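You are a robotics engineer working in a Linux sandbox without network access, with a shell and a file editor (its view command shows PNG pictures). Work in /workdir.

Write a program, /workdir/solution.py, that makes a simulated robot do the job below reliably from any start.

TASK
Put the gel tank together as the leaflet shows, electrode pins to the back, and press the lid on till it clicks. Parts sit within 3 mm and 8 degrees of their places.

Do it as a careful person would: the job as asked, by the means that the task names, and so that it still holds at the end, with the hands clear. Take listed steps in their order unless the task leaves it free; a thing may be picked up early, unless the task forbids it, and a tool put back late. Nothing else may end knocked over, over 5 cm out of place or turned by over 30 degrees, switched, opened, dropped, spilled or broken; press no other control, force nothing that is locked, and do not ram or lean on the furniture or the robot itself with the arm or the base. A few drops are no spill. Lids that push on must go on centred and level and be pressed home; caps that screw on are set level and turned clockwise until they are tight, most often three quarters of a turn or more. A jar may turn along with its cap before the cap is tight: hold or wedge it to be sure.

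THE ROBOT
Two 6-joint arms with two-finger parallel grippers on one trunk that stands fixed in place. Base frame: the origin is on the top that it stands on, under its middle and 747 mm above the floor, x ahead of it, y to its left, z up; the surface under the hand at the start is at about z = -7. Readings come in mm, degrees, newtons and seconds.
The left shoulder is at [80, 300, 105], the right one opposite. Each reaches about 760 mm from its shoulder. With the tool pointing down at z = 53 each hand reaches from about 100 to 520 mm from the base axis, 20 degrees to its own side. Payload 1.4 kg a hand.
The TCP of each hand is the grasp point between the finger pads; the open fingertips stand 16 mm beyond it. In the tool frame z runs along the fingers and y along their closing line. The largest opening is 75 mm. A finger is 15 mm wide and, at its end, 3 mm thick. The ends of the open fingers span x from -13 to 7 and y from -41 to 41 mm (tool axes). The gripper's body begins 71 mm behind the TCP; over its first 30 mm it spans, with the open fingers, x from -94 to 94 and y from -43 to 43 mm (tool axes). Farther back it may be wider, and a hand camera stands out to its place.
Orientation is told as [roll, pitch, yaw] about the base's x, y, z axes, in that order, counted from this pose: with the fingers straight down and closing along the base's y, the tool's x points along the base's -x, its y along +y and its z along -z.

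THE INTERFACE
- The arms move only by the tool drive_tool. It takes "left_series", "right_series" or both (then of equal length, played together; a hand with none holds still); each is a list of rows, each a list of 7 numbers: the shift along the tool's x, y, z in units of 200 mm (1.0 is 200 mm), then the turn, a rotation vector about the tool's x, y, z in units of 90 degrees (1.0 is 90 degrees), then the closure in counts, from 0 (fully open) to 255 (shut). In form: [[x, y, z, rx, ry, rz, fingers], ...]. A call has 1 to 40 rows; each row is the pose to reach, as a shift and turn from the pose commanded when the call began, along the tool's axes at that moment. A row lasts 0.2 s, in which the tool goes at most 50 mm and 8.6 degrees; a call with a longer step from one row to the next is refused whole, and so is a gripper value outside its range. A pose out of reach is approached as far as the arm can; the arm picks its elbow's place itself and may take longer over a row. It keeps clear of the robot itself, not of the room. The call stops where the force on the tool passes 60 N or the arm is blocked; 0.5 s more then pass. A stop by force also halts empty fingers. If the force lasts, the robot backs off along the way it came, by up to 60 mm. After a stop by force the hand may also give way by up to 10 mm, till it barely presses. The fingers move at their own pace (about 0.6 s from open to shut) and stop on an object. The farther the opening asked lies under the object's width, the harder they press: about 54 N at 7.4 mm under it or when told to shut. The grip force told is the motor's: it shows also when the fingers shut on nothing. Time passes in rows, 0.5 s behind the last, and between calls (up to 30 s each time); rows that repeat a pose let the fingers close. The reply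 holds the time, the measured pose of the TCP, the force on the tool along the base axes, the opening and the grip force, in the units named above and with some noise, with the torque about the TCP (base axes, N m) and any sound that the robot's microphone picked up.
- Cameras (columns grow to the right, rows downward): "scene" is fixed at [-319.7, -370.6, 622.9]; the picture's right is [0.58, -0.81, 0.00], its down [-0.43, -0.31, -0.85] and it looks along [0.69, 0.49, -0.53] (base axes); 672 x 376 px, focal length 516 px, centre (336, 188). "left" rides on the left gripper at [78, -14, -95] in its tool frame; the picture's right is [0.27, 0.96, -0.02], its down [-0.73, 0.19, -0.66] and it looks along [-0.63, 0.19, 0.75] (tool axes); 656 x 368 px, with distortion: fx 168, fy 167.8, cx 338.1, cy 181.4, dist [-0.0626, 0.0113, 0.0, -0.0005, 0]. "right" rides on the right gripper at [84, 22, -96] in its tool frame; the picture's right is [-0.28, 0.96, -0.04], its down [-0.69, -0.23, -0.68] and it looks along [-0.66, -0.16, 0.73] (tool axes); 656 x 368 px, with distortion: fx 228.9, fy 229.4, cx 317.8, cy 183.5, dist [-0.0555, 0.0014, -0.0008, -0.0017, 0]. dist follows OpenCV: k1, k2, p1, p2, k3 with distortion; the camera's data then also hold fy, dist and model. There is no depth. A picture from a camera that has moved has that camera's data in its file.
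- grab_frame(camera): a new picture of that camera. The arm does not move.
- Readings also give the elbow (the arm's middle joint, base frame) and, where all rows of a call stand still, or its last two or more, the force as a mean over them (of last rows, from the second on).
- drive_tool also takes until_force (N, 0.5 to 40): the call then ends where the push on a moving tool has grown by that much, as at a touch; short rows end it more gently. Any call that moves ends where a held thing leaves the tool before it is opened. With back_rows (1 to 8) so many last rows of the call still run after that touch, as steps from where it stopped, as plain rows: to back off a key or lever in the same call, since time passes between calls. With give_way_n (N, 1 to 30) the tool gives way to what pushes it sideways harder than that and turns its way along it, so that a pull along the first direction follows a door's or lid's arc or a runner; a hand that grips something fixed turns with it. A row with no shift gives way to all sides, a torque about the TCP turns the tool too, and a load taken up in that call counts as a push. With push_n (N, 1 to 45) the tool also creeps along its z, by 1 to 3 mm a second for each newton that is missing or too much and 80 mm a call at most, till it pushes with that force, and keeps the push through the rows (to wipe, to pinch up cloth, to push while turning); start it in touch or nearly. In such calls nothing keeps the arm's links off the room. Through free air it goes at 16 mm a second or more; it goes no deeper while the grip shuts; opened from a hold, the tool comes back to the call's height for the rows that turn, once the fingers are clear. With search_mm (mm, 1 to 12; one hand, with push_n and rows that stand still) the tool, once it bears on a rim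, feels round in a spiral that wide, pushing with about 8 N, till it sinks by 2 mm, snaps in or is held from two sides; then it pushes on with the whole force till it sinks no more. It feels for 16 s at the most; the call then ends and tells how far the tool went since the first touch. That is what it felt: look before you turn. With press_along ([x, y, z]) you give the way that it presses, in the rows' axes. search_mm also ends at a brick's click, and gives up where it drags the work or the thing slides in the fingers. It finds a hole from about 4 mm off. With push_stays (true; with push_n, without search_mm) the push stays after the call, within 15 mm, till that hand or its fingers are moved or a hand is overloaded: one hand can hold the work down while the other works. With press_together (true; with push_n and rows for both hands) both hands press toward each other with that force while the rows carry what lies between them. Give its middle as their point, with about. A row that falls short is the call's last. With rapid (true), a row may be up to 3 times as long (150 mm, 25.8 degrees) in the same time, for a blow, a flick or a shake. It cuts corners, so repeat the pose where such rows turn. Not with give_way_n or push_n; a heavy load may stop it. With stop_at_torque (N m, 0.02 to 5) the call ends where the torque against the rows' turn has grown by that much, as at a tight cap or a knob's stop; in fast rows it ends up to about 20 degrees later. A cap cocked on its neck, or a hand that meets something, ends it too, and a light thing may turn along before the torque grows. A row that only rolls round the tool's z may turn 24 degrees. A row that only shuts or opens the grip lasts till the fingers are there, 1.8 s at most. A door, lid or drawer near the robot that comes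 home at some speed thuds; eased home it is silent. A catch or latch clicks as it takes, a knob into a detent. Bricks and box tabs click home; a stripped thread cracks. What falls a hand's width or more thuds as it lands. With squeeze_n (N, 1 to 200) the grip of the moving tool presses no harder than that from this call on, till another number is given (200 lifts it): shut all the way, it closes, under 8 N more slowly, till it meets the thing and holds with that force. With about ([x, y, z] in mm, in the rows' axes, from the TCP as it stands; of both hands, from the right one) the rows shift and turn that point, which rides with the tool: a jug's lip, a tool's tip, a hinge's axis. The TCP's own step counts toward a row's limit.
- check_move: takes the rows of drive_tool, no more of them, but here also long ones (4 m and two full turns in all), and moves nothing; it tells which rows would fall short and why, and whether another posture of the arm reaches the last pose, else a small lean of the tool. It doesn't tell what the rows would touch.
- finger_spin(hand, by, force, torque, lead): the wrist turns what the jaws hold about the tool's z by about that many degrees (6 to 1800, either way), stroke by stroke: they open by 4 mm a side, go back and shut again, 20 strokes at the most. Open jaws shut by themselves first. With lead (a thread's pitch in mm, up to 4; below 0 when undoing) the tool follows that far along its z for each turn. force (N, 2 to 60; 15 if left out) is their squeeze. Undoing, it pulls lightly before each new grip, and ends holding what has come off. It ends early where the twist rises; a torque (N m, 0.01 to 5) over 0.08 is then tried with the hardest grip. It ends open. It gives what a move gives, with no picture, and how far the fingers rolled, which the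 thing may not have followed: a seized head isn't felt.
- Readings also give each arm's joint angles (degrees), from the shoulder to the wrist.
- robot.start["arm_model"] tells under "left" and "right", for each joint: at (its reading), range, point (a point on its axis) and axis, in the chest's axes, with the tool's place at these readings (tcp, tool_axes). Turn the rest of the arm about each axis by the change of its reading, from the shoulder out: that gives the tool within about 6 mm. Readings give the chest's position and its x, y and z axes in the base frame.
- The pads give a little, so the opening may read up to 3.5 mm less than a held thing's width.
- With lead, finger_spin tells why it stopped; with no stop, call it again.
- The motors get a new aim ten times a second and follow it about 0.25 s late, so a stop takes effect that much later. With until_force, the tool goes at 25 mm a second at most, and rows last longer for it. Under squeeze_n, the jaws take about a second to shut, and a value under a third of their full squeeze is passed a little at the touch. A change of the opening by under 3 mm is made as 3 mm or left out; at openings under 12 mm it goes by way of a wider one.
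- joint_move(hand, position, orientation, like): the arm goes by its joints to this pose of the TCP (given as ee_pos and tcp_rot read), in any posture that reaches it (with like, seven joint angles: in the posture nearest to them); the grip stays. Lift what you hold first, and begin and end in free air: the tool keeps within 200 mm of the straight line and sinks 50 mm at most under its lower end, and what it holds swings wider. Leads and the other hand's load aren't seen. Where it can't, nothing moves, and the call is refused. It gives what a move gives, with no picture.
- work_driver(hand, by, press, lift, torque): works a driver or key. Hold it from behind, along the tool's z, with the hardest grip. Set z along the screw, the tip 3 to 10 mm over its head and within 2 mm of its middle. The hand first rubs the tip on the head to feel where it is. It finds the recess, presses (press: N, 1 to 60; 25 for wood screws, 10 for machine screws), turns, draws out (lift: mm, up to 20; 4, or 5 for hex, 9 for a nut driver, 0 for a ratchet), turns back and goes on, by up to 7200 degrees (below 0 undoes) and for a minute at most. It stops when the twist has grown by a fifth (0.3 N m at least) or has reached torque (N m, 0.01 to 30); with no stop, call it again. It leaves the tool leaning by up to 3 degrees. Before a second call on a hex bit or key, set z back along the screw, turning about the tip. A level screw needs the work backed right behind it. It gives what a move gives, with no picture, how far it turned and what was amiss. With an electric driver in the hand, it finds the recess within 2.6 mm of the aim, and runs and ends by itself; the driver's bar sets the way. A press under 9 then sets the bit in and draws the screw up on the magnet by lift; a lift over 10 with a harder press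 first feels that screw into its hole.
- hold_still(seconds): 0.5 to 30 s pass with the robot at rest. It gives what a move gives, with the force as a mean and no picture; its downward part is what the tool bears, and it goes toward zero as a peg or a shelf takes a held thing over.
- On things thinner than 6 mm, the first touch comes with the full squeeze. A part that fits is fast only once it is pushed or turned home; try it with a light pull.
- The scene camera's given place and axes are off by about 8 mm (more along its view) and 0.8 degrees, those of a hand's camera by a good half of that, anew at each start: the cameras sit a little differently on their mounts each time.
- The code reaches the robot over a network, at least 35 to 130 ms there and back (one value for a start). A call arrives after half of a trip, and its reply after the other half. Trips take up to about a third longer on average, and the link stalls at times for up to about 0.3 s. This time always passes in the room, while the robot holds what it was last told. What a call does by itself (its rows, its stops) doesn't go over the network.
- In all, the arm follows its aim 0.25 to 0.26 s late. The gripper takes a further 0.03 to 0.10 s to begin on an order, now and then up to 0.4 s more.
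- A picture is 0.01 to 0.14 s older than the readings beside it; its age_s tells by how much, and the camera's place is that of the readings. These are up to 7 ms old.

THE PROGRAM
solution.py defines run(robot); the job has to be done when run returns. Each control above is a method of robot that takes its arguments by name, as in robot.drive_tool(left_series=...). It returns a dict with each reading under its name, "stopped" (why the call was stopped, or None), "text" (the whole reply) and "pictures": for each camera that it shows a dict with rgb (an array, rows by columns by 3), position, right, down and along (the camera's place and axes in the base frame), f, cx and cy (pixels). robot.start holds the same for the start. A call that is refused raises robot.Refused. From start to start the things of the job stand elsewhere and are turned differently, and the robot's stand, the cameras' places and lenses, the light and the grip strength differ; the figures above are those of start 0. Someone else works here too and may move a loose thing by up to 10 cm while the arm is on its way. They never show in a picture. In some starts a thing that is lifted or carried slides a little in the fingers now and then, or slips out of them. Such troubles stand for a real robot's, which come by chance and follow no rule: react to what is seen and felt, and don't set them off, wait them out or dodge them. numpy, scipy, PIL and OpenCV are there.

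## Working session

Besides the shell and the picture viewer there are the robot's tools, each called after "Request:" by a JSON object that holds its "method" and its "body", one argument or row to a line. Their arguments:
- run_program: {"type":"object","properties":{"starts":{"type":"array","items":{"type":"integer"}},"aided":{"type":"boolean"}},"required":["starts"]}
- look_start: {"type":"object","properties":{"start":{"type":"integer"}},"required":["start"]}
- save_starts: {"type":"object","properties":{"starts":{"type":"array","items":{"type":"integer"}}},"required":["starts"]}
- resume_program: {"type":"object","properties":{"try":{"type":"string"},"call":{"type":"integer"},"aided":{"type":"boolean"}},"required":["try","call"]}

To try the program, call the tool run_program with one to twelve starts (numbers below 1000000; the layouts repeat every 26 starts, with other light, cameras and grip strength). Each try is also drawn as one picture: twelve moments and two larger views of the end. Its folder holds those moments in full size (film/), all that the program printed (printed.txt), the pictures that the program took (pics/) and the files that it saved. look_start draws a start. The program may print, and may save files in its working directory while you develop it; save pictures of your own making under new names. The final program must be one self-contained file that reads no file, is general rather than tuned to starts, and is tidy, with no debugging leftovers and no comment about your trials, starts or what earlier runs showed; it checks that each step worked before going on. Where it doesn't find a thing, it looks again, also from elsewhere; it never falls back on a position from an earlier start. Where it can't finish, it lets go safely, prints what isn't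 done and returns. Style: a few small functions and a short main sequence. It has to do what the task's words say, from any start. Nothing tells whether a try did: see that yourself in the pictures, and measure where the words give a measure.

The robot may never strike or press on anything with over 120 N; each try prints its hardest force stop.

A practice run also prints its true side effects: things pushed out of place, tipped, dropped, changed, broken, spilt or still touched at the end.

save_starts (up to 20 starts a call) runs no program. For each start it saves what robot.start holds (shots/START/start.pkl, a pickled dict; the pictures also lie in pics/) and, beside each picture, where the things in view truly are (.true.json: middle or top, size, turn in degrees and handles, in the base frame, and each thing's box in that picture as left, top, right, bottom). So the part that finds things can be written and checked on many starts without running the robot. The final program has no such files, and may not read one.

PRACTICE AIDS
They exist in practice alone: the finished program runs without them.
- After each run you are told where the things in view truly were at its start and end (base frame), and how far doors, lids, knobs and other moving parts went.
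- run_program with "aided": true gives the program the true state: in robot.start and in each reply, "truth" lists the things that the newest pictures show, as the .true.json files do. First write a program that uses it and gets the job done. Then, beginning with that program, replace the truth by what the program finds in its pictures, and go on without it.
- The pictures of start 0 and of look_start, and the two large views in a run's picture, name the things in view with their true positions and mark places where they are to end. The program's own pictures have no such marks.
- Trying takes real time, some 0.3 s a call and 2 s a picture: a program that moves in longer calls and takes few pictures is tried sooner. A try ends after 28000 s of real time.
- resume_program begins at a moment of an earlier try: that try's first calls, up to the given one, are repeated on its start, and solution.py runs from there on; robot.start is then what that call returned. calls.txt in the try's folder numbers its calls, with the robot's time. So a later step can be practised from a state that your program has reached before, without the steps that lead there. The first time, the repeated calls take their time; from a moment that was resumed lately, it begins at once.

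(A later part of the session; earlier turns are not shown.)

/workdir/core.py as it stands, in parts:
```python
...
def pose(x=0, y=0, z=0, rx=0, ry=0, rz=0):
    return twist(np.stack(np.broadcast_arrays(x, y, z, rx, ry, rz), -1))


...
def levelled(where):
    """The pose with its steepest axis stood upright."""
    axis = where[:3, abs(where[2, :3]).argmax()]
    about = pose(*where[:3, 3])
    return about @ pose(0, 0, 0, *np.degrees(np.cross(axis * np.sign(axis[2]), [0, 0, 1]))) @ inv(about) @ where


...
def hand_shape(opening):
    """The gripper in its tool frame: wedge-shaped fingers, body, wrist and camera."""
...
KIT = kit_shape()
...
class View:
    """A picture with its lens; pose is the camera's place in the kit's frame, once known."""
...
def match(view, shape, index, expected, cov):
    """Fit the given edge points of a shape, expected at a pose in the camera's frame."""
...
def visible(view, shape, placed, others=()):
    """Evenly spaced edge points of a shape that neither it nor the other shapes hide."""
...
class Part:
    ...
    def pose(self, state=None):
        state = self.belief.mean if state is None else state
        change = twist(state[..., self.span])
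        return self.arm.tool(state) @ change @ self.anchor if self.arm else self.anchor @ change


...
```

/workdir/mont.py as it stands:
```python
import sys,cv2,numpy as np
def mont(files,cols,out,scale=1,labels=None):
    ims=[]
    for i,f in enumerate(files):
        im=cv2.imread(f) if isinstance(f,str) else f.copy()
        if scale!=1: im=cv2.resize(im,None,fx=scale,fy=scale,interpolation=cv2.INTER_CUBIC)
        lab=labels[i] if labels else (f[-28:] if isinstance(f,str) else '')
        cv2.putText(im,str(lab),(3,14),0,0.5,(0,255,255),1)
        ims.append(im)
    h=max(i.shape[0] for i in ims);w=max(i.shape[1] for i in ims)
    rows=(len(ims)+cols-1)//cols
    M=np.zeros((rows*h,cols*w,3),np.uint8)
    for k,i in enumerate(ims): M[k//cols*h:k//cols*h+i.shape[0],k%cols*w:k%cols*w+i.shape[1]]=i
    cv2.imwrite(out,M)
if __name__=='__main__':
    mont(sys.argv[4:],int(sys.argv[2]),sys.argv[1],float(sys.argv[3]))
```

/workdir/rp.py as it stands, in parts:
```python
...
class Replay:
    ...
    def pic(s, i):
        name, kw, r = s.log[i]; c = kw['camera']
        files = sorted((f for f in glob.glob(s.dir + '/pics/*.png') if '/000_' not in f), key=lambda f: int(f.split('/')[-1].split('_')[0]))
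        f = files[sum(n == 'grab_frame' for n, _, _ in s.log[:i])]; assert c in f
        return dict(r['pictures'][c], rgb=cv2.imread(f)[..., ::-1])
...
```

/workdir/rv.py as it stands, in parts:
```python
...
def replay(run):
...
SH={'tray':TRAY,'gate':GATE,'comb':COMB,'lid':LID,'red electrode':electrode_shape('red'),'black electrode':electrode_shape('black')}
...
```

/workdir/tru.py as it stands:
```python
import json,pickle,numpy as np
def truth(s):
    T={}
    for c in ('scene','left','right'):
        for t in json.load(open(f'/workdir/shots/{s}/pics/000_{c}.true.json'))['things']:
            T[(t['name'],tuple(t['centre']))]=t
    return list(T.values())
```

```bash
cd /workdir && cat rv.py rp.py nt.sh lg.py t2.py; ls; ls runs
```

```text
"""replay a run with its own solution code, caching every look"""
import sys,os
from rp import *
def replay(run):
    f=f'v/{run}.looks.pkl'
    if not os.path.exists(f):
        src=open(f'runs/{run}/solution.py' if os.path.exists(f'runs/{run}/solution.py') else 'solution.py').read().split('\nimport pickle as _pickle')[0]
        g={'note':lambda *a,**k:None,'__name__':'x'}; exec(src,g); R=Replay(run); out=[]; look=g['Bench'].look
        def spy(b,arm,*parts,**k):
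            v=look(b,arm,*parts,**k)
            out.append(dict(i=R.i,pose=v.pose,tool=arm.tool(),lens=arm.lens(b.belief.mean),op=arm.opening,size=b.size(),score=v.score,
                 parts=[(p.name,p.pose(),p.score,p in parts,p.arm is not None) for p in b.parts if p.anchor is not None]))
            return v
        g['Bench'].look=spy
        try: g['run'](R)
        except (End,g['Trouble']) as e: print('end:',e,R.i)
        pickle.dump(out,open(f,'wb'))
    return pickle.load(open(f,'rb'))
SH={'tray':TRAY,'gate':GATE,'comb':COMB,'lid':LID,'red electrode':electrode_shape('red'),'black electrode':electrode_shape('black')}
def show(run,calls,z=4,half=(70,55),cols=4,full=False):
    L={l['i']:l for l in replay(run)}; R=Replay(run); ims=[]
    for i in calls:
        l=L[i]; v=View(R.pic(i-1)); v.pose=l['pose']
        im=overlay(v,[(KIT,np.eye(4))]+[(SH[p[0]],p[1]) for p in l['parts']],z,None,(hand_shape(round(l['op'])),inv(l['lens']) ))
        if not full:
            p=[p for p in l['parts'] if p[3]][-1]; c=v.project(moved(inv(v.pose)@p[1],SH[p[0]].points)).mean(0); h=np.array(half)*v.picture['f']/170
            im=cv2.resize(cv2.getRectSubPix(im,tuple((2*h*z).astype(int)),tuple(c*z)),(2*half[0]*z,2*half[1]*z),interpolation=cv2.INTER_AREA)
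        ims.append(im)
    mont(ims,cols,'v/a.png',1,[f'{i}' for i in calls])
if __name__=='__main__':
    a=sys.argv[2:]
    if a and a[0]=='full': show(sys.argv[1],list(map(int,a[1:])),1,cols=3,full=True)
    elif a: show(sys.argv[1],list(map(int,a)),4,(55,55))
    else: replay(sys.argv[1])
import pickle, glob, cv2, numpy as np
import core
from core import *
from mont import mont
class End(Exception): pass
class Replay:
    class Refused(Exception): pass
    def __init__(s, run):
        s.dir = 'runs/' + run; s.start, s.log = pickle.load(open(s.dir + '/log.pkl', 'rb'))[:2]; s.i = 0
    def pic(s, i):
        name, kw, r = s.log[i]; c = kw['camera']
        files = sorted((f for f in glob.glob(s.dir + '/pics/*.png') if '/000_' not in f), key=lambda f: int(f.split('/')[-1].split('_')[0]))
        f = files[sum(n == 'grab_frame' for n, _, _ in s.log[:i])]; assert c in f
        return dict(r['pictures'][c], rgb=cv2.imread(f)[..., ::-1])
    def __getattr__(s, name):
        def call(**kw):
            if s.i >= len(s.log): raise End('end of log')
            n, k, r = s.log[s.i]
            if n != name: raise End(f'diverged at {s.i}: {n} vs {name}')
            if name == 'grab_frame': r = dict(r, pictures={k['camera']: s.pic(s.i)})
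            s.i += 1; return r
        return call
def overlay(view, things, z=2, cam=None, hand=None, im=None, col=(0,255,255)):
    cam = view.pose if cam is None else cam
    if im is None: im = cv2.resize(np.asarray(view.picture['rgb'])[..., ::-1].astype(np.uint8), None, fx=z, fy=z, interpolation=cv2.INTER_CUBIC)
    free = view.free.copy()
    th = [(s, inv(cam) @ w) for s, w in things]
    if hand: th.append(hand)
    for k,(s, w) in enumerate(th):
        pts = moved(w, s.points); eye = inv(w)[:3, 3]
        view.free[3:-3,3:-3] = 1
        i = np.flatnonzero(view.cells(pts)[2] & s.shows(eye))
        if not len(i): continue
        i = i[~s.hides(s.points[i], eye, -0.03)]
        for j,(o, ow) in enumerate(th):
            if j!=k and len(i): i = i[~o.hides(moved(inv(ow), pts[i]), inv(ow)[:3,3], -0.5)]
        for u, v in (view.project(pts[i]) + 0.5) * z:
            if 0 <= v < im.shape[0] and 0 <= u < im.shape[1]: im[int(v), int(u)] = col if s is KIT else (255,0,255) if hand and s is hand[0] else (0,255,0)
    view.free[:] = free
    return im
H = dict(lid=33, electrode=76, tray=26, gate=33.7, comb=32.5)
def kit_truth(tr, ref=None):
    """kit pose in base, scale, list of (name, x,y,z(bottom),yaw,tilt) in nominal kit frame"""
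    tr = tr['things'] if isinstance(tr, dict) else tr
    ref = ref or tr
    sc = [t for t in ref if 'board' in t['name']][0]['size'][0] / 680
    t = [t for t in ref if t['name'] == 'gel tank'][0]
    z0 = (t['foot_top_z'][0] + t['foot_top_z'][1] - 68 * sc + t['centre'][2] - 34 * sc) / 3
    K = pose(*t['centre'][:2], z0, rz=t['yaw']); out = []
    for p in tr:
        k = [k for k in H if k in p['name']]
        if not k: continue
        c = moved(inv(K), np.array([p['centre']]))[0] / sc
        out.append((p['name'], c[0], c[1], c[2] - H[k[0]] / 2, (p['yaw'] - t['yaw'] + 180) % 360 - 180, p['tilt']))
    return K, sc, out
def start_truth(run):
    import json, os
    T = {}
    st = pickle.load(open('runs/' + run + '/log.pkl', 'rb'))[0]
    if 'truth' in st:
        tr = st['truth']; return tr['things'] if isinstance(tr, dict) else tr
    from tru import truth
    return truth(int(run.split('start')[1]))
np.set_printoptions(precision=2, suppress=True, linewidth=170)
#!/bin/bash
awk -v a=$2 -v b=$3 '$1+0>=a && $1+0<=b && $1 ~ /^[0-9]+$/' runs/$1/notes.txt | sed -E 's/(red|black) electrode/\1/; s/ +/ /g; s/\[ /[/g; s/array//g' | cut -c1-${4:-170}
import sys
from rp import *
def rd(r,n):
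    ro,p,y=r[n+'_tcp_rot']; return pose(*r[n+'_ee_pos'],rz=y)@pose(ry=p)@pose(rx=ro)@pose(ry=180)
def track(run):
    R=Replay(run); C={n:rd(R.start,n) for n in('left','right')}; out=[]
    for i,(nm,kw,r) in enumerate(R.log):
        if nm!='drive_tool': continue
        n='left' if 'left_series' in kw else 'right'; rows=np.array(kw[n+'_series'])
        C[n]=C[n]@twist(rows[-1,:6]*[200,200,200,90,90,90]); M=rd(r,n)
        out.append((i+1,n,len(rows),C[n].copy(),M,r,kw))
        if 'commanded pose is now the measured' in (r['stopped'] or ''): C[n]=M
    return out
if __name__=='__main__':
    for i,n,k,C,M,r,kw in track(sys.argv[1]):
        if int(sys.argv[2])<=i<=int(sys.argv[3]):
            print(i,n[0],k,'t%.0f'%r['clock'],M[:3,3].round(1),'err',(M-C)[:3,3].round(1),untwist(M@inv(C))[3:].round(1),'F',r[n+'_wrist_force'],'op',r[n+'_opening'],(r['stopped'] or '')[:110],[k for k in kw if 'series' not in k] or '')
import sys,time
from rp import *
from tru import truth
class R: pass
def fake(s,err=0):
    r=R(); r.start=pickle.load(open(f'shots/{s}/start.pkl','rb')); b=Bench(r)
    K,sc,T=kit_truth(truth(s))
    if err: b.belief.mean=np.random.default_rng(s+err).multivariate_normal(b.belief.mean,b.belief.cov*0.7)
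    b.belief.mean[b.kit]=untwist(inv(pose(x=350,z=3))@K@pose(rz=90)); b.belief.mean[b.scale]=sc-0.97
    g=iter(b.gates)
    for n,x,y,z,yaw,t in T:
        p=b.electrodes['red' in n] if 'electrode' in n else b.tray if 'tray' in n else b.lid if 'lid' in n else next(g) if 'gate' in n else b.combs['ygo'.index(n[0])]
        p.lay(pose(x,y,z,rz=yaw))
    return b,K
def desc(l,at):
    g=l.grasp; t=l.goal@g.pose; t0=at@g.pose
    return f"{l.arm.name[0]}w{g.width:.0f}L{tilt(g.pose):.0f}s{l.arm.slack(pose(z=25)@t0):.0f}/{l.arm.slack(pose(z=25)@t):.0f}"
if __name__=='__main__':
  for s in range(int(sys.argv[1]),int(sys.argv[2])):
    b,K=fake(s,int(sys.argv[3])); out=[]; t=time.time()
    jobs=[(b.electrodes[0],pose(-92,0,9)),(b.electrodes[1],pose(92,0,9)),(b.tray,pose(0,0,26))]+[(g,pose(x,0,30.3)) for g,x in zip(b.gates,GATE_NOTCHES)]+[(g,pose(x,0,31.5)) for g,x in zip(b.combs,COMB_NOTCHES)]+[(b.lid,pose(0,0,60.3))]
    for p,seat in jobs:
        try:
            if p.anchor is None: out.append('-'); p.lay(seat); continue
            L=plan(b,p,seat); at=[p.pose()]+[l.goal for l in L]; out.append('+'.join(desc(l,a) for l,a in zip(L,at)))
        except Trouble as e: out.append('NONE')
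        p.lay(seat)
    print(s,K[:2,3],' '.join(out),'t%.0f'%(time.time()-t),flush=True)
al.py
am.py
am2.py
ba.py
ba2.py
build.sh
core.py
dev.py
ex1.py
ex2.py
ex3.py
ex4.py
ex5.py
fg.py
ld.py
lg.py
lib0.py
lj.py
mont.py
nt.sh
pics
rp.py
runs
rv.py
shots
solution.py
src
start0
sv.py
t.py
t1.py
t2.py
t3.py
t4.py
tru.py
v
vis0.py
004_start14
004_start8
005_start1
005_start10
005_start23
006_start1
006_start10
007_start0
007_start12
007_start17
007_start2
007_start3
007_start5
007_start7
007_start9
008_start0
008_start11
008_start16
008_start25
008_start3
008_start8
009_start22
009_start6
010_start22
010_start6
011_start22
011_start3
011_start6
```

```bash
cd /workdir && ./nt.sh 010_start6 55 135 150; python3 rv.py 010_start6 62 65 70 76 79 81 88 108
```

```text
 59 plan [('right', 11, 5, ([92.0, 0.0]))] red sc 0 at [175.1 84.9 -0.3 -0.4 0.3 0.5] op 75.1 F [-2.8 3.8 -2.0]
 62 sight red sc 0.65 at [175.4 86.1 -0.8 0.3 -0.4 -0.2] op 75.1 F [-4.4 -1.3 -3.2]
 65 sight red sc 0.64 at [175.1 86.9 -1.5 0.4 -0.0 -0.0] op 29.2 F [1.6 0.3 1.8]
 70 sight red sc 0.67 at [175.3 87.4 -1.9 0.5 0.1 0.1] op 29.2 F [1.1 -0.4 1.0]
 74 pregrip red sc 0.67 at [175.3 87.4 -1.9 0.5 0.1 0.1] op 29.2 F [-5.5 -1.2 -1.3]
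 75 gripped red sc 0.67 at [175.3 87.4 -1.9 0.5 0.1 0.1] op 9.6 F [-0.9 0.2 -0.3]
 76 sight red sc 0.73 at [175.0 88.0 -1.2 1.5 0.7 0.1] op 9.6 F [-0.9 0.2 -0.3] hand [-0.2 -0.5 -1.3 -0.8 -0.9 0.2]
 79 sight red sc 0.8 at [174.9 87.6 98.6 0.6 0.7 -1.0] op 9.6 F [-10.3 -0.9 -4.8] hand [0.2 -0.9 -1.3 -0.5 -0.2 1.4]
 81 sight red sc 0.76 at [92.6 1.6 94.1 -0.9 0.1 -0.6] op 9.6 F [1.8 1.2 1.1] hand [-0.5 -1.2 -0.2 -0.6 0.1 1.8]
 83 sight red sc 0.64 at [91.9 0.1 35.2 -0.3 0.6 -0.4] op 9.6 F [1.7 0.4 -0.3] hand [-0.7 -1.4 0.2 -0.6 0.2 2.0]
 88 sight red sc 0.61 at [92.3 0.8 32.0 0.0 -0.3 0.1] op 9.6 F [0.1 -0.1 -0.2] hand [-1.0 -1.6 0.7 -0.4 0.3 2.0]
 93 sight red sc 0.68 at [91.4 -0.3 33.9 0.1 0.2 -0.1] op 9.6 F [0.1 0.7 0.2] hand [-1.0 -1.6 0.8 -0.4 0.4 2.1]
 98 down 22.0 red sc 0.68 at [-0.2 0.9 22.7 0.1 0.1 0.2] op 9.6 F [2.0 1.5 0.9] hand [-1.0 -1.6 0.8 -0.4 0.4 2.1]
 99 down 19.8 red sc 0.68 at [-0.4 1.3 21.1 0.1 0.2 0.2] op 9.6 F [1.3 0.6 1.0] hand [-1.0 -1.6 0.8 -0.4 0.4 2.1]
100 down 17.6 red sc 0.68 at [-0.2 1.1 20.0 0.2 0.2 0.2] op 9.6 F [0.3 0.7 0.8] hand [-1.0 -1.6 0.8 -0.4 0.4 2.1]
101 down 15.5 red sc 0.68 at [-0.4 1.3 18.2 0.2 0.2 0.2] op 9.6 F [0.3 0.1 0.8] hand [-1.0 -1.6 0.8 -0.4 0.4 2.1]
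102 down 13.3 red sc 0.68 at [-0.1 1.3 16.9 0.3 0.3 0.2] op 9.6 F [0.9 0.4 1.8] hand [-1.0 -1.6 0.8 -0.4 0.4 2.1]
103 down 11.1 red sc 0.68 at [0.2 1.1 16.2 0.2 0.2 0.2] op 9.6 F [1.3 0.6 3.1] hand [-1.0 -1.6 0.8 -0.4 0.4 2.1]
104 search 0.0, -150.0]
105 sight red sc 0.63 at [93.5 4.3 3.7 1.2 0.1 0.3] op 9.6 F [2.1 0.8 6.0] hand [-2.2 -1.9 2.1 -0.3 -0.3 1.6]
108 sight red sc 0.71 at [92.8 5.0 3.4 1.8 -0.0 1.9] op 22.9 F [-4.3 -3.4 -2.8]
108 placed red sc 0.71 at [0.8 5.0 -5.6 1.8 -0.0 1.9] op 22.9 F [-4.3 -3.4 -2.8]
110 plan [('left', 11, 5, ([-92.0, 0.0]))] black sc 0 at [-195.0 -80.4 -0.8 0.4 -0.4 -2.5] op 74.7 F [-0.3 -0.2 -1.0]
113 sight black sc 0.64 at [-195.3 -80.2 -1.9 -0.2 0.3 -1.4] op 75.1 F [-1.2 1.2 -0.9]
116 sight black sc 0.67 at [-195.1 -79.8 -2.3 -0.2 -0.1 -1.9] op 29.2 F [0.9 -0.2 1.2]
122 sight black sc 0.73 at [-195.0 -79.6 -1.9 -0.1 -0.2 -2.1] op 29.2 F [0.8 -0.7 0.3]
126 pregrip black sc 0.73 at [-195.0 -79.6 -1.9 -0.1 -0.2 -2.1] op 29.2 F [4.3 -0.5 0.1]
127 gripped black sc 0.73 at [-195.0 -79.6 -1.9 -0.1 -0.2 -2.1] op 9.6 F [1.5 -0.6 0.4]
128 sight black sc 0.69 at [-195.5 -78.1 -2.4 0.6 -0.5 -1.6] op 9.6 F [1.5 -0.6 0.4] hand [-0.4 0.3 0.5 0.4 -0.7 -0.5]
131 sight black sc 0.7 at [-194.5 -78.4 96.4 0.3 -0.4 -1.7] op 9.6 F [-1.9 2.9 -4.2] hand [-0.5 0.4 0.7 0.3 -0.3 -0.4]
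133 sight black sc 0.75 at [-95.9 6.2 97.2 2.2 -0.9 0.6] op 9.6 F [-2.4 2.1 -2.0] hand [-1.0 0.6 1.4 0.1 -0.4 -0.7]
135 sight black sc 0.68 at [-95.4 4.7 33.2 -0.0 0.6 0.5] op 9.6 F [-4.1 2.0 -0.6] hand [-1.0 0.5 1.4 0.2 -0.3 -0.7]
```

View /workdir/v/a.png

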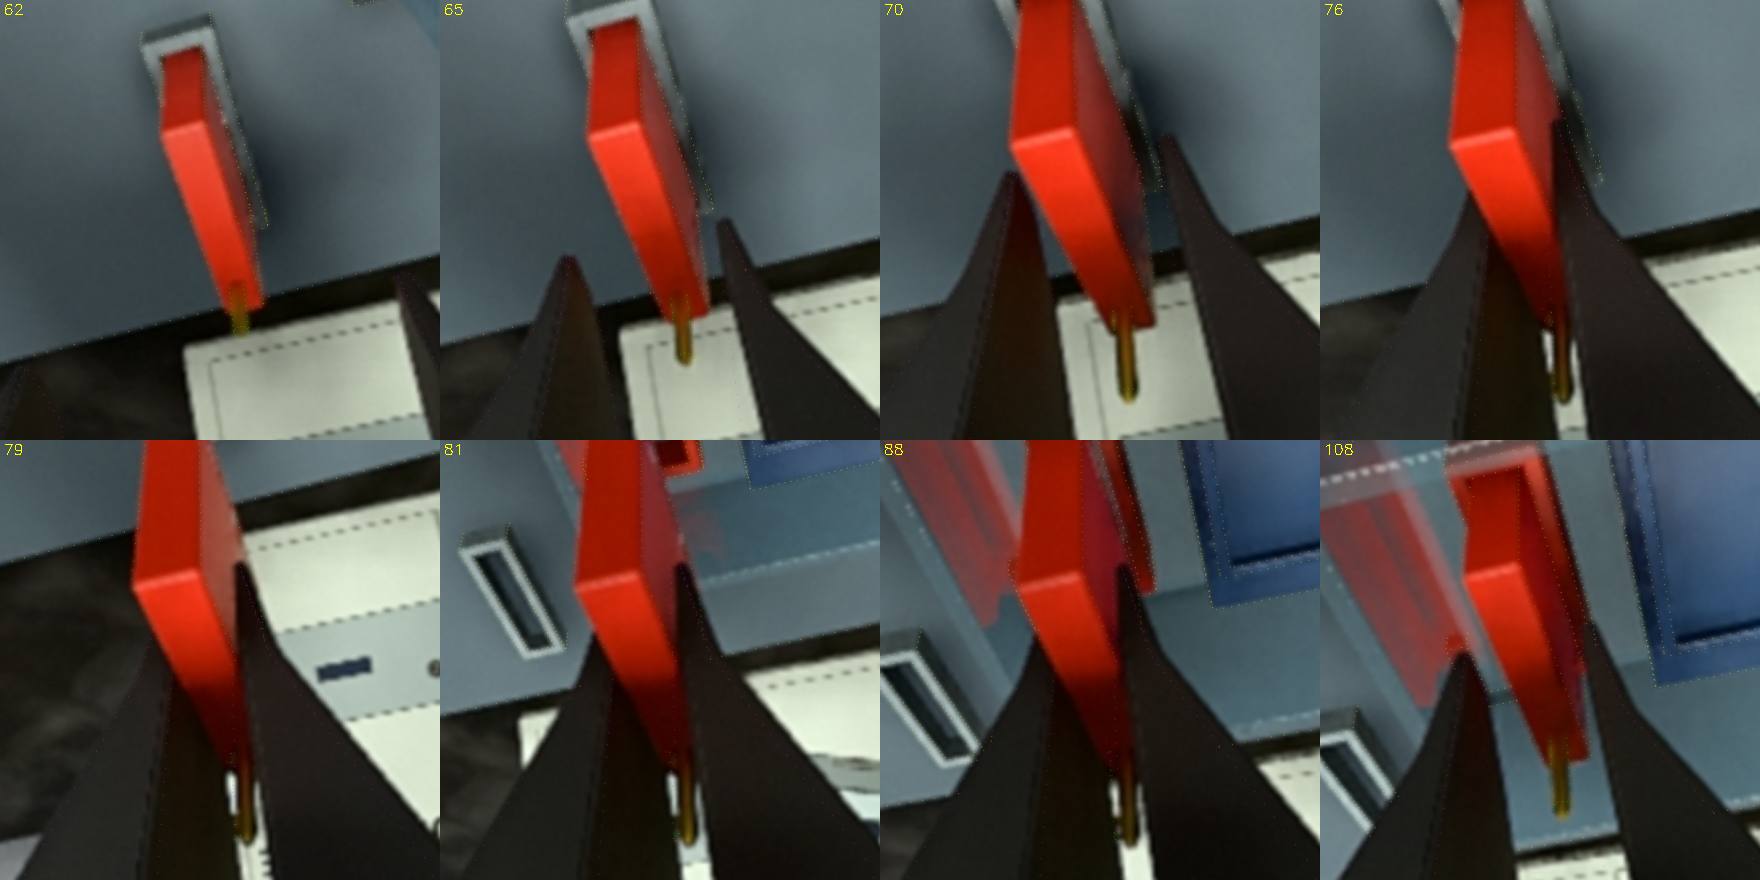

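```bash
cd /workdir && cat > t5.py <<'E'
from rp import *
from tru import truth
D={}
for s in range(26):
    T=truth(s); sc=[t for t in T if 'board' in t['name']][0]['size'][0]/680
    for t in T:
        k=[k for k in list(H)+['gel tank'] if k in t['name']]
        if k: D.setdefault(k[0],[]).append(np.array(t['size'])/sc)
for k,v in D.items(): v=np.array(v); print(k,len(v),v.mean(0),v.std(0))
print(truth(3)[3])
E
python3 t5.py; cat ba2.py | head -80
```

```text
electrode 49 [11.07 56.1  75.88] [0.27 0.33 0.3 ]
tray 26 [119.99  56.1   25.97] [0.26 0.33 0.3 ]
gate 52 [ 6.18 63.93 33.69] [0.13 0.31 0.31]
comb 78 [ 6.18 63.93 32.5 ] [0.13 0.31 0.31]
lid 26 [240.02 105.03  32.98] [0.29 0.31 0.29]
gel tank 78 [450.84 204.61 124.95] [180.17  83.84 105.58]
{'name': 'casting gate', 'centre': [274.0, -302.0, 22.0], 'size': [6.0, 64.0, 34.0], 'yaw': 88.0, 'tilt': 0, 'foot_top_z': [5.0, 39.0], 'box': [292, -2, 313, 54]}
from ba import *
R,par=setup(dict(six=6.2,siy=28.7,st=4,sz=27,fz=6,pz=25,rz=28,rix=60.7,riy=28.7,rt=4,ez=56,rzn=18,gb=20,cb=20,lz0=8,lz1=13,wt=4,py=48.5,bx=121,by=53.5,bt=6,blx=26,bly=26,epr=2))
M=models(par);S={k:Sampler(m) for k,m in M.items()};rng=np.random.default_rng(0)
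for run,(st,V,O,sc) in R.items():
    for v in V:
        grads(v);vis=visible(v,O,sc,M,S);kk=[~S[O[x[0]]['k']].clear[x[1]] for x in vis]
        W=np.vstack([x[3][k] for x,k in zip(vis,kk)]);D=np.vstack([x[4][k] for x,k in zip(vis,kk)])
        v.T,s=max([coarse(v,W,D,rng),refine(v,W,D,v.T,[4,3,2])],key=lambda r:r[1]);v.gx=v.gy=None
for rad in [4,4,3,3]: step(R,par,rad,fixed=('six','siy','st','rix','riy','rt','wt'))
for rad in [2,2,2]: step(R,par,rad)
save(R,par);print({k:round(x,1) for k,x in par.items()})
show(R,par,[('tank',(85,0,24)),('tank',(-85,0,24)),('tray',(0,0,20))],4,'v/a.png')
```

```bash
cd /workdir && cat > t6.py <<'E'
from rv import *
import copy
def inset(s,d):
    s=copy.copy(s); s.points=s.points-d*s.normals.sum(0)*s.sharp[:,None]; return s
def fitfree(v,shape,s2,w,hand):
    exp=inv(v.pose)@w
    idx=visible(v,shape,exp,[(KIT,inv(v.pose),-0.5),hand])
    if len(idx)<15: return None
    for k in range(3):
        f=match(v,s2,idx,exp,np.diag([2,2,2,.05,.05,1])**2); exp=f.pose
    return v.pose@f.pose,f.score
for run in ['010_start6','010_start22']:
    R=Replay(run)
    for l in replay(run):
        P=[p for p in l['parts'] if p[3] and not p[4]]
        if not P or P[0][2] is None or P[0][2]<0.5: continue
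        p=P[0]; v=View(R.pic(l['i']-1)); v.pose=l['pose']; out=[]
        for d in (0,0.12,0.25):
            w,s=fitfree(v,SH[p[0]],inset(SH[p[0]],d),levelled(p[1]),(hand_shape(round(l['op'])),inv(v.pose)@l['tool']@np.diag([1/l['size']]*3+[1]),1.2))
            out.append('%6.1f %6.1f %5.1f (%.2f)'%(*w[:3,3],s))
        print(run[4:],l['i'],p[0][:5],'f%.0f'%v.picture['f'],'d%.0f'%norm(v.pose[:3,3]-p[1][:3,3]),' | '.join(out))
E
python3 t6.py
```

```text
start6 62 red e f256 d226  175.1   86.5  -1.9 (0.62) |  175.0   85.7  -0.4 (0.64) |  174.8   85.0   0.9 (0.65)
start6 65 red e f256 d195  175.1   87.2  -2.1 (0.67) |  174.9   86.0  -0.7 (0.67) |  174.7   85.5   0.1 (0.64)
start6 70 red e f256 d168  175.9   88.8  -3.0 (0.68) |  175.6   87.9  -2.0 (0.67) |  175.0   85.6  -0.3 (0.65)
start6 108 red e f256 d188   93.0    3.3   2.9 (0.65) |   93.0    4.0   3.5 (0.67) |   92.4    1.1   5.9 (0.68)
start6 113 black f185 d224 -195.3  -78.9  -4.1 (0.68) | -195.2  -79.5  -3.0 (0.68) | -195.1  -80.0  -2.0 (0.69)
start6 116 black f185 d192 -195.3  -79.0  -3.1 (0.67) | -195.1  -79.8  -1.9 (0.67) | -195.0  -80.6  -0.6 (0.68)
start6 122 black f185 d167 -195.2  -79.4  -1.8 (0.74) | -195.1  -80.2  -0.9 (0.74) | -194.9  -81.0  -0.0 (0.71)
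start6 159 black f185 d176  -92.1    3.4   5.2 (0.51) |  -92.1    3.0   5.5 (0.51) |  -91.9    2.0   6.5 (0.47)
start6 163 tray f185 d199 -249.5   89.1   0.5 (0.77) | -249.3   89.1   0.8 (0.76) | -249.1   89.0   1.2 (0.72)
start6 166 tray f185 d153 -248.8   89.2   0.5 (0.68) | -248.6   89.2   0.8 (0.67) | -248.4   89.2   1.1 (0.65)
start6 172 tray f185 d144 -248.7   89.2   0.4 (0.71) | -248.4   89.2   0.7 (0.69) | -248.2   89.2   1.1 (0.66)
start22 62 red e f233 d213  154.4   93.4  -1.8 (0.75) |  154.3   92.8  -0.8 (0.76) |  154.2   91.9   1.1 (0.74)
start22 65 red e f233 d186  154.4   93.8  -1.4 (0.73) |  154.3   93.0  -0.4 (0.70) |  154.1   92.3   0.5 (0.70)
start22 69 red e f233 d162  154.5   93.6  -1.4 (0.72) |  154.3   92.7  -0.6 (0.74) |  154.1   91.7   0.2 (0.73)
start22 98 red e f233 d169   92.5    5.2   4.2 (0.61) |   92.3    4.0   5.2 (0.61) |   92.2    3.0   6.1 (0.61)
start22 103 black f207 d224 -175.1  -83.3  -3.1 (0.59) | -175.0  -83.8  -2.4 (0.58) | -174.9  -84.3  -1.4 (0.58)
start22 106 black f207 d193 -175.4  -82.4  -3.7 (0.62) | -175.3  -83.1  -2.7 (0.65) | -175.2  -83.8  -1.7 (0.65)
start22 109 black f207 d166 -175.4  -82.9  -2.3 (0.60) | -175.3  -83.8  -1.2 (0.61) | -175.2  -84.6  -0.4 (0.60)
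start22 144 black f207 d171  -92.2    2.6   4.7 (0.54) |  -92.1    1.4   6.2 (0.55) |  -91.9    0.5   7.4 (0.55)
start22 148 tray f207 d199 -249.2  121.3   0.4 (0.73) | -249.2  121.2   0.7 (0.71) | -249.3  121.0   1.1 (0.68)
start22 151 tray f207 d150 -249.3  120.9   0.4 (0.66) | -249.2  120.7   0.7 (0.65) | -249.2  120.5   1.0 (0.62)
start22 157 tray f207 d140 -249.2  121.1   0.2 (0.65) | -249.2  120.9   0.5 (0.63) | -249.2  120.7   0.8 (0.59)
start22 189 tray f207 d159  -88.2 -112.8  -0.3 (0.66) |  -88.4 -112.8  -0.1 (0.66) |  -88.5 -112.9   0.2 (0.63)
start22 193 tray f207 d199  -88.5 -113.0  -0.3 (0.76) |  -88.7 -113.0   0.1 (0.75) |  -88.8 -113.1   0.5 (0.72)
start22 196 tray f207 d152  -88.2 -112.8  -0.4 (0.66) |  -88.4 -112.8  -0.1 (0.66) |  -88.5 -112.9   0.1 (0.62)
start22 201 tray f207 d140  -88.2 -112.6  -0.3 (0.66) |  -88.3 -112.7  -0.1 (0.65) |  -88.5 -112.8   0.1 (0.60)
start22 233 tray f207 d156  -87.3 -112.0  -0.3 (0.69) |  -87.5 -112.1   0.0 (0.68) |  -87.7 -112.2   0.3 (0.64)
start22 237 tray f207 d199  -87.6 -112.1  -0.4 (0.75) |  -87.7 -112.2  -0.0 (0.73) |  -87.9 -112.2   0.3 (0.69)
start22 240 tray f207 d151  -87.3 -112.0  -0.3 (0.68) |  -87.5 -112.0  -0.1 (0.67) |  -87.6 -112.1   0.1 (0.63)
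start22 246 tray f207 d140  -87.2 -112.0  -0.3 (0.66) |  -87.4 -112.1  -0.1 (0.65) |  -87.5 -112.2   0.2 (0.62)
start22 277 tray f207 d156  -86.3 -115.9  -0.1 (0.70) |  -86.4 -116.0   0.1 (0.69) |  -86.6 -116.0   0.4 (0.65)
start22 281 tray f207 d198  -86.1 -116.0  -0.5 (0.71) |  -86.3 -116.1  -0.2 (0.70) |  -86.4 -116.1   0.2 (0.69)
start22 284 tray f207 d151  -86.2 -115.8  -0.5 (0.68) |  -86.4 -115.9  -0.2 (0.67) |  -86.5 -116.0   0.0 (0.61)
start22 288 tray f207 d139  -86.2 -115.7  -0.0 (0.67) |  -86.3 -115.8   0.2 (0.67) |  -86.5 -115.9   0.4 (0.64)
start22 326 tray f207 d199  -87.9 -116.4  -0.3 (0.76) |  -88.1 -116.4   0.0 (0.75) |  -88.2 -116.5   0.4 (0.72)
start22 329 tray f207 d151  -87.6 -116.1  -0.4 (0.67) |  -87.8 -116.2  -0.1 (0.66) |  -87.9 -116.3   0.1 (0.64)
start22 335 tray f207 d140  -87.5 -116.1  -0.0 (0.67) |  -87.7 -116.2   0.2 (0.67) |  -87.9 -116.3   0.4 (0.63)
start22 370 tray f207 d156  -88.1 -112.7  -0.1 (0.67) |  -88.3 -112.8   0.2 (0.67) |  -88.5 -112.9   0.5 (0.63)
start22 374 tray f207 d197  -88.0 -112.7  -0.4 (0.73) |  -88.1 -112.8  -0.0 (0.73) |  -88.3 -112.8   0.3 (0.70)
start22 377 tray f207 d150  -88.1 -112.7  -0.3 (0.69) |  -88.2 -112.7  -0.1 (0.69) |  -88.4 -112.8   0.1 (0.65)
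start22 381 tray f207 d141  -88.0 -112.6   0.0 (0.66) |  -88.2 -112.7   0.2 (0.66) |  -88.3 -112.8   0.4 (0.63)
start22 416 tray f207 d145   -0.6   -0.1  26.7 (0.72) |   -0.7   -0.2  26.9 (0.70) |   -0.9   -0.2  27.1 (0.67)
start22 421 gate f233 d190  157.6  -57.6   0.4 (0.65) |  157.3  -59.1   2.7 (0.65) |  157.1  -60.4   4.5 (0.65)
start22 424 gate f233 d151  157.4  -55.1   0.1 (0.70) |  156.9  -57.1   1.9 (0.70) |  156.5  -59.1   3.7 (0.67)
start22 430 gate f233 d136  157.4  -56.5   2.5 (0.75) |  157.1  -58.3   3.5 (0.74) |  156.7  -60.2   4.7 (0.71)
```

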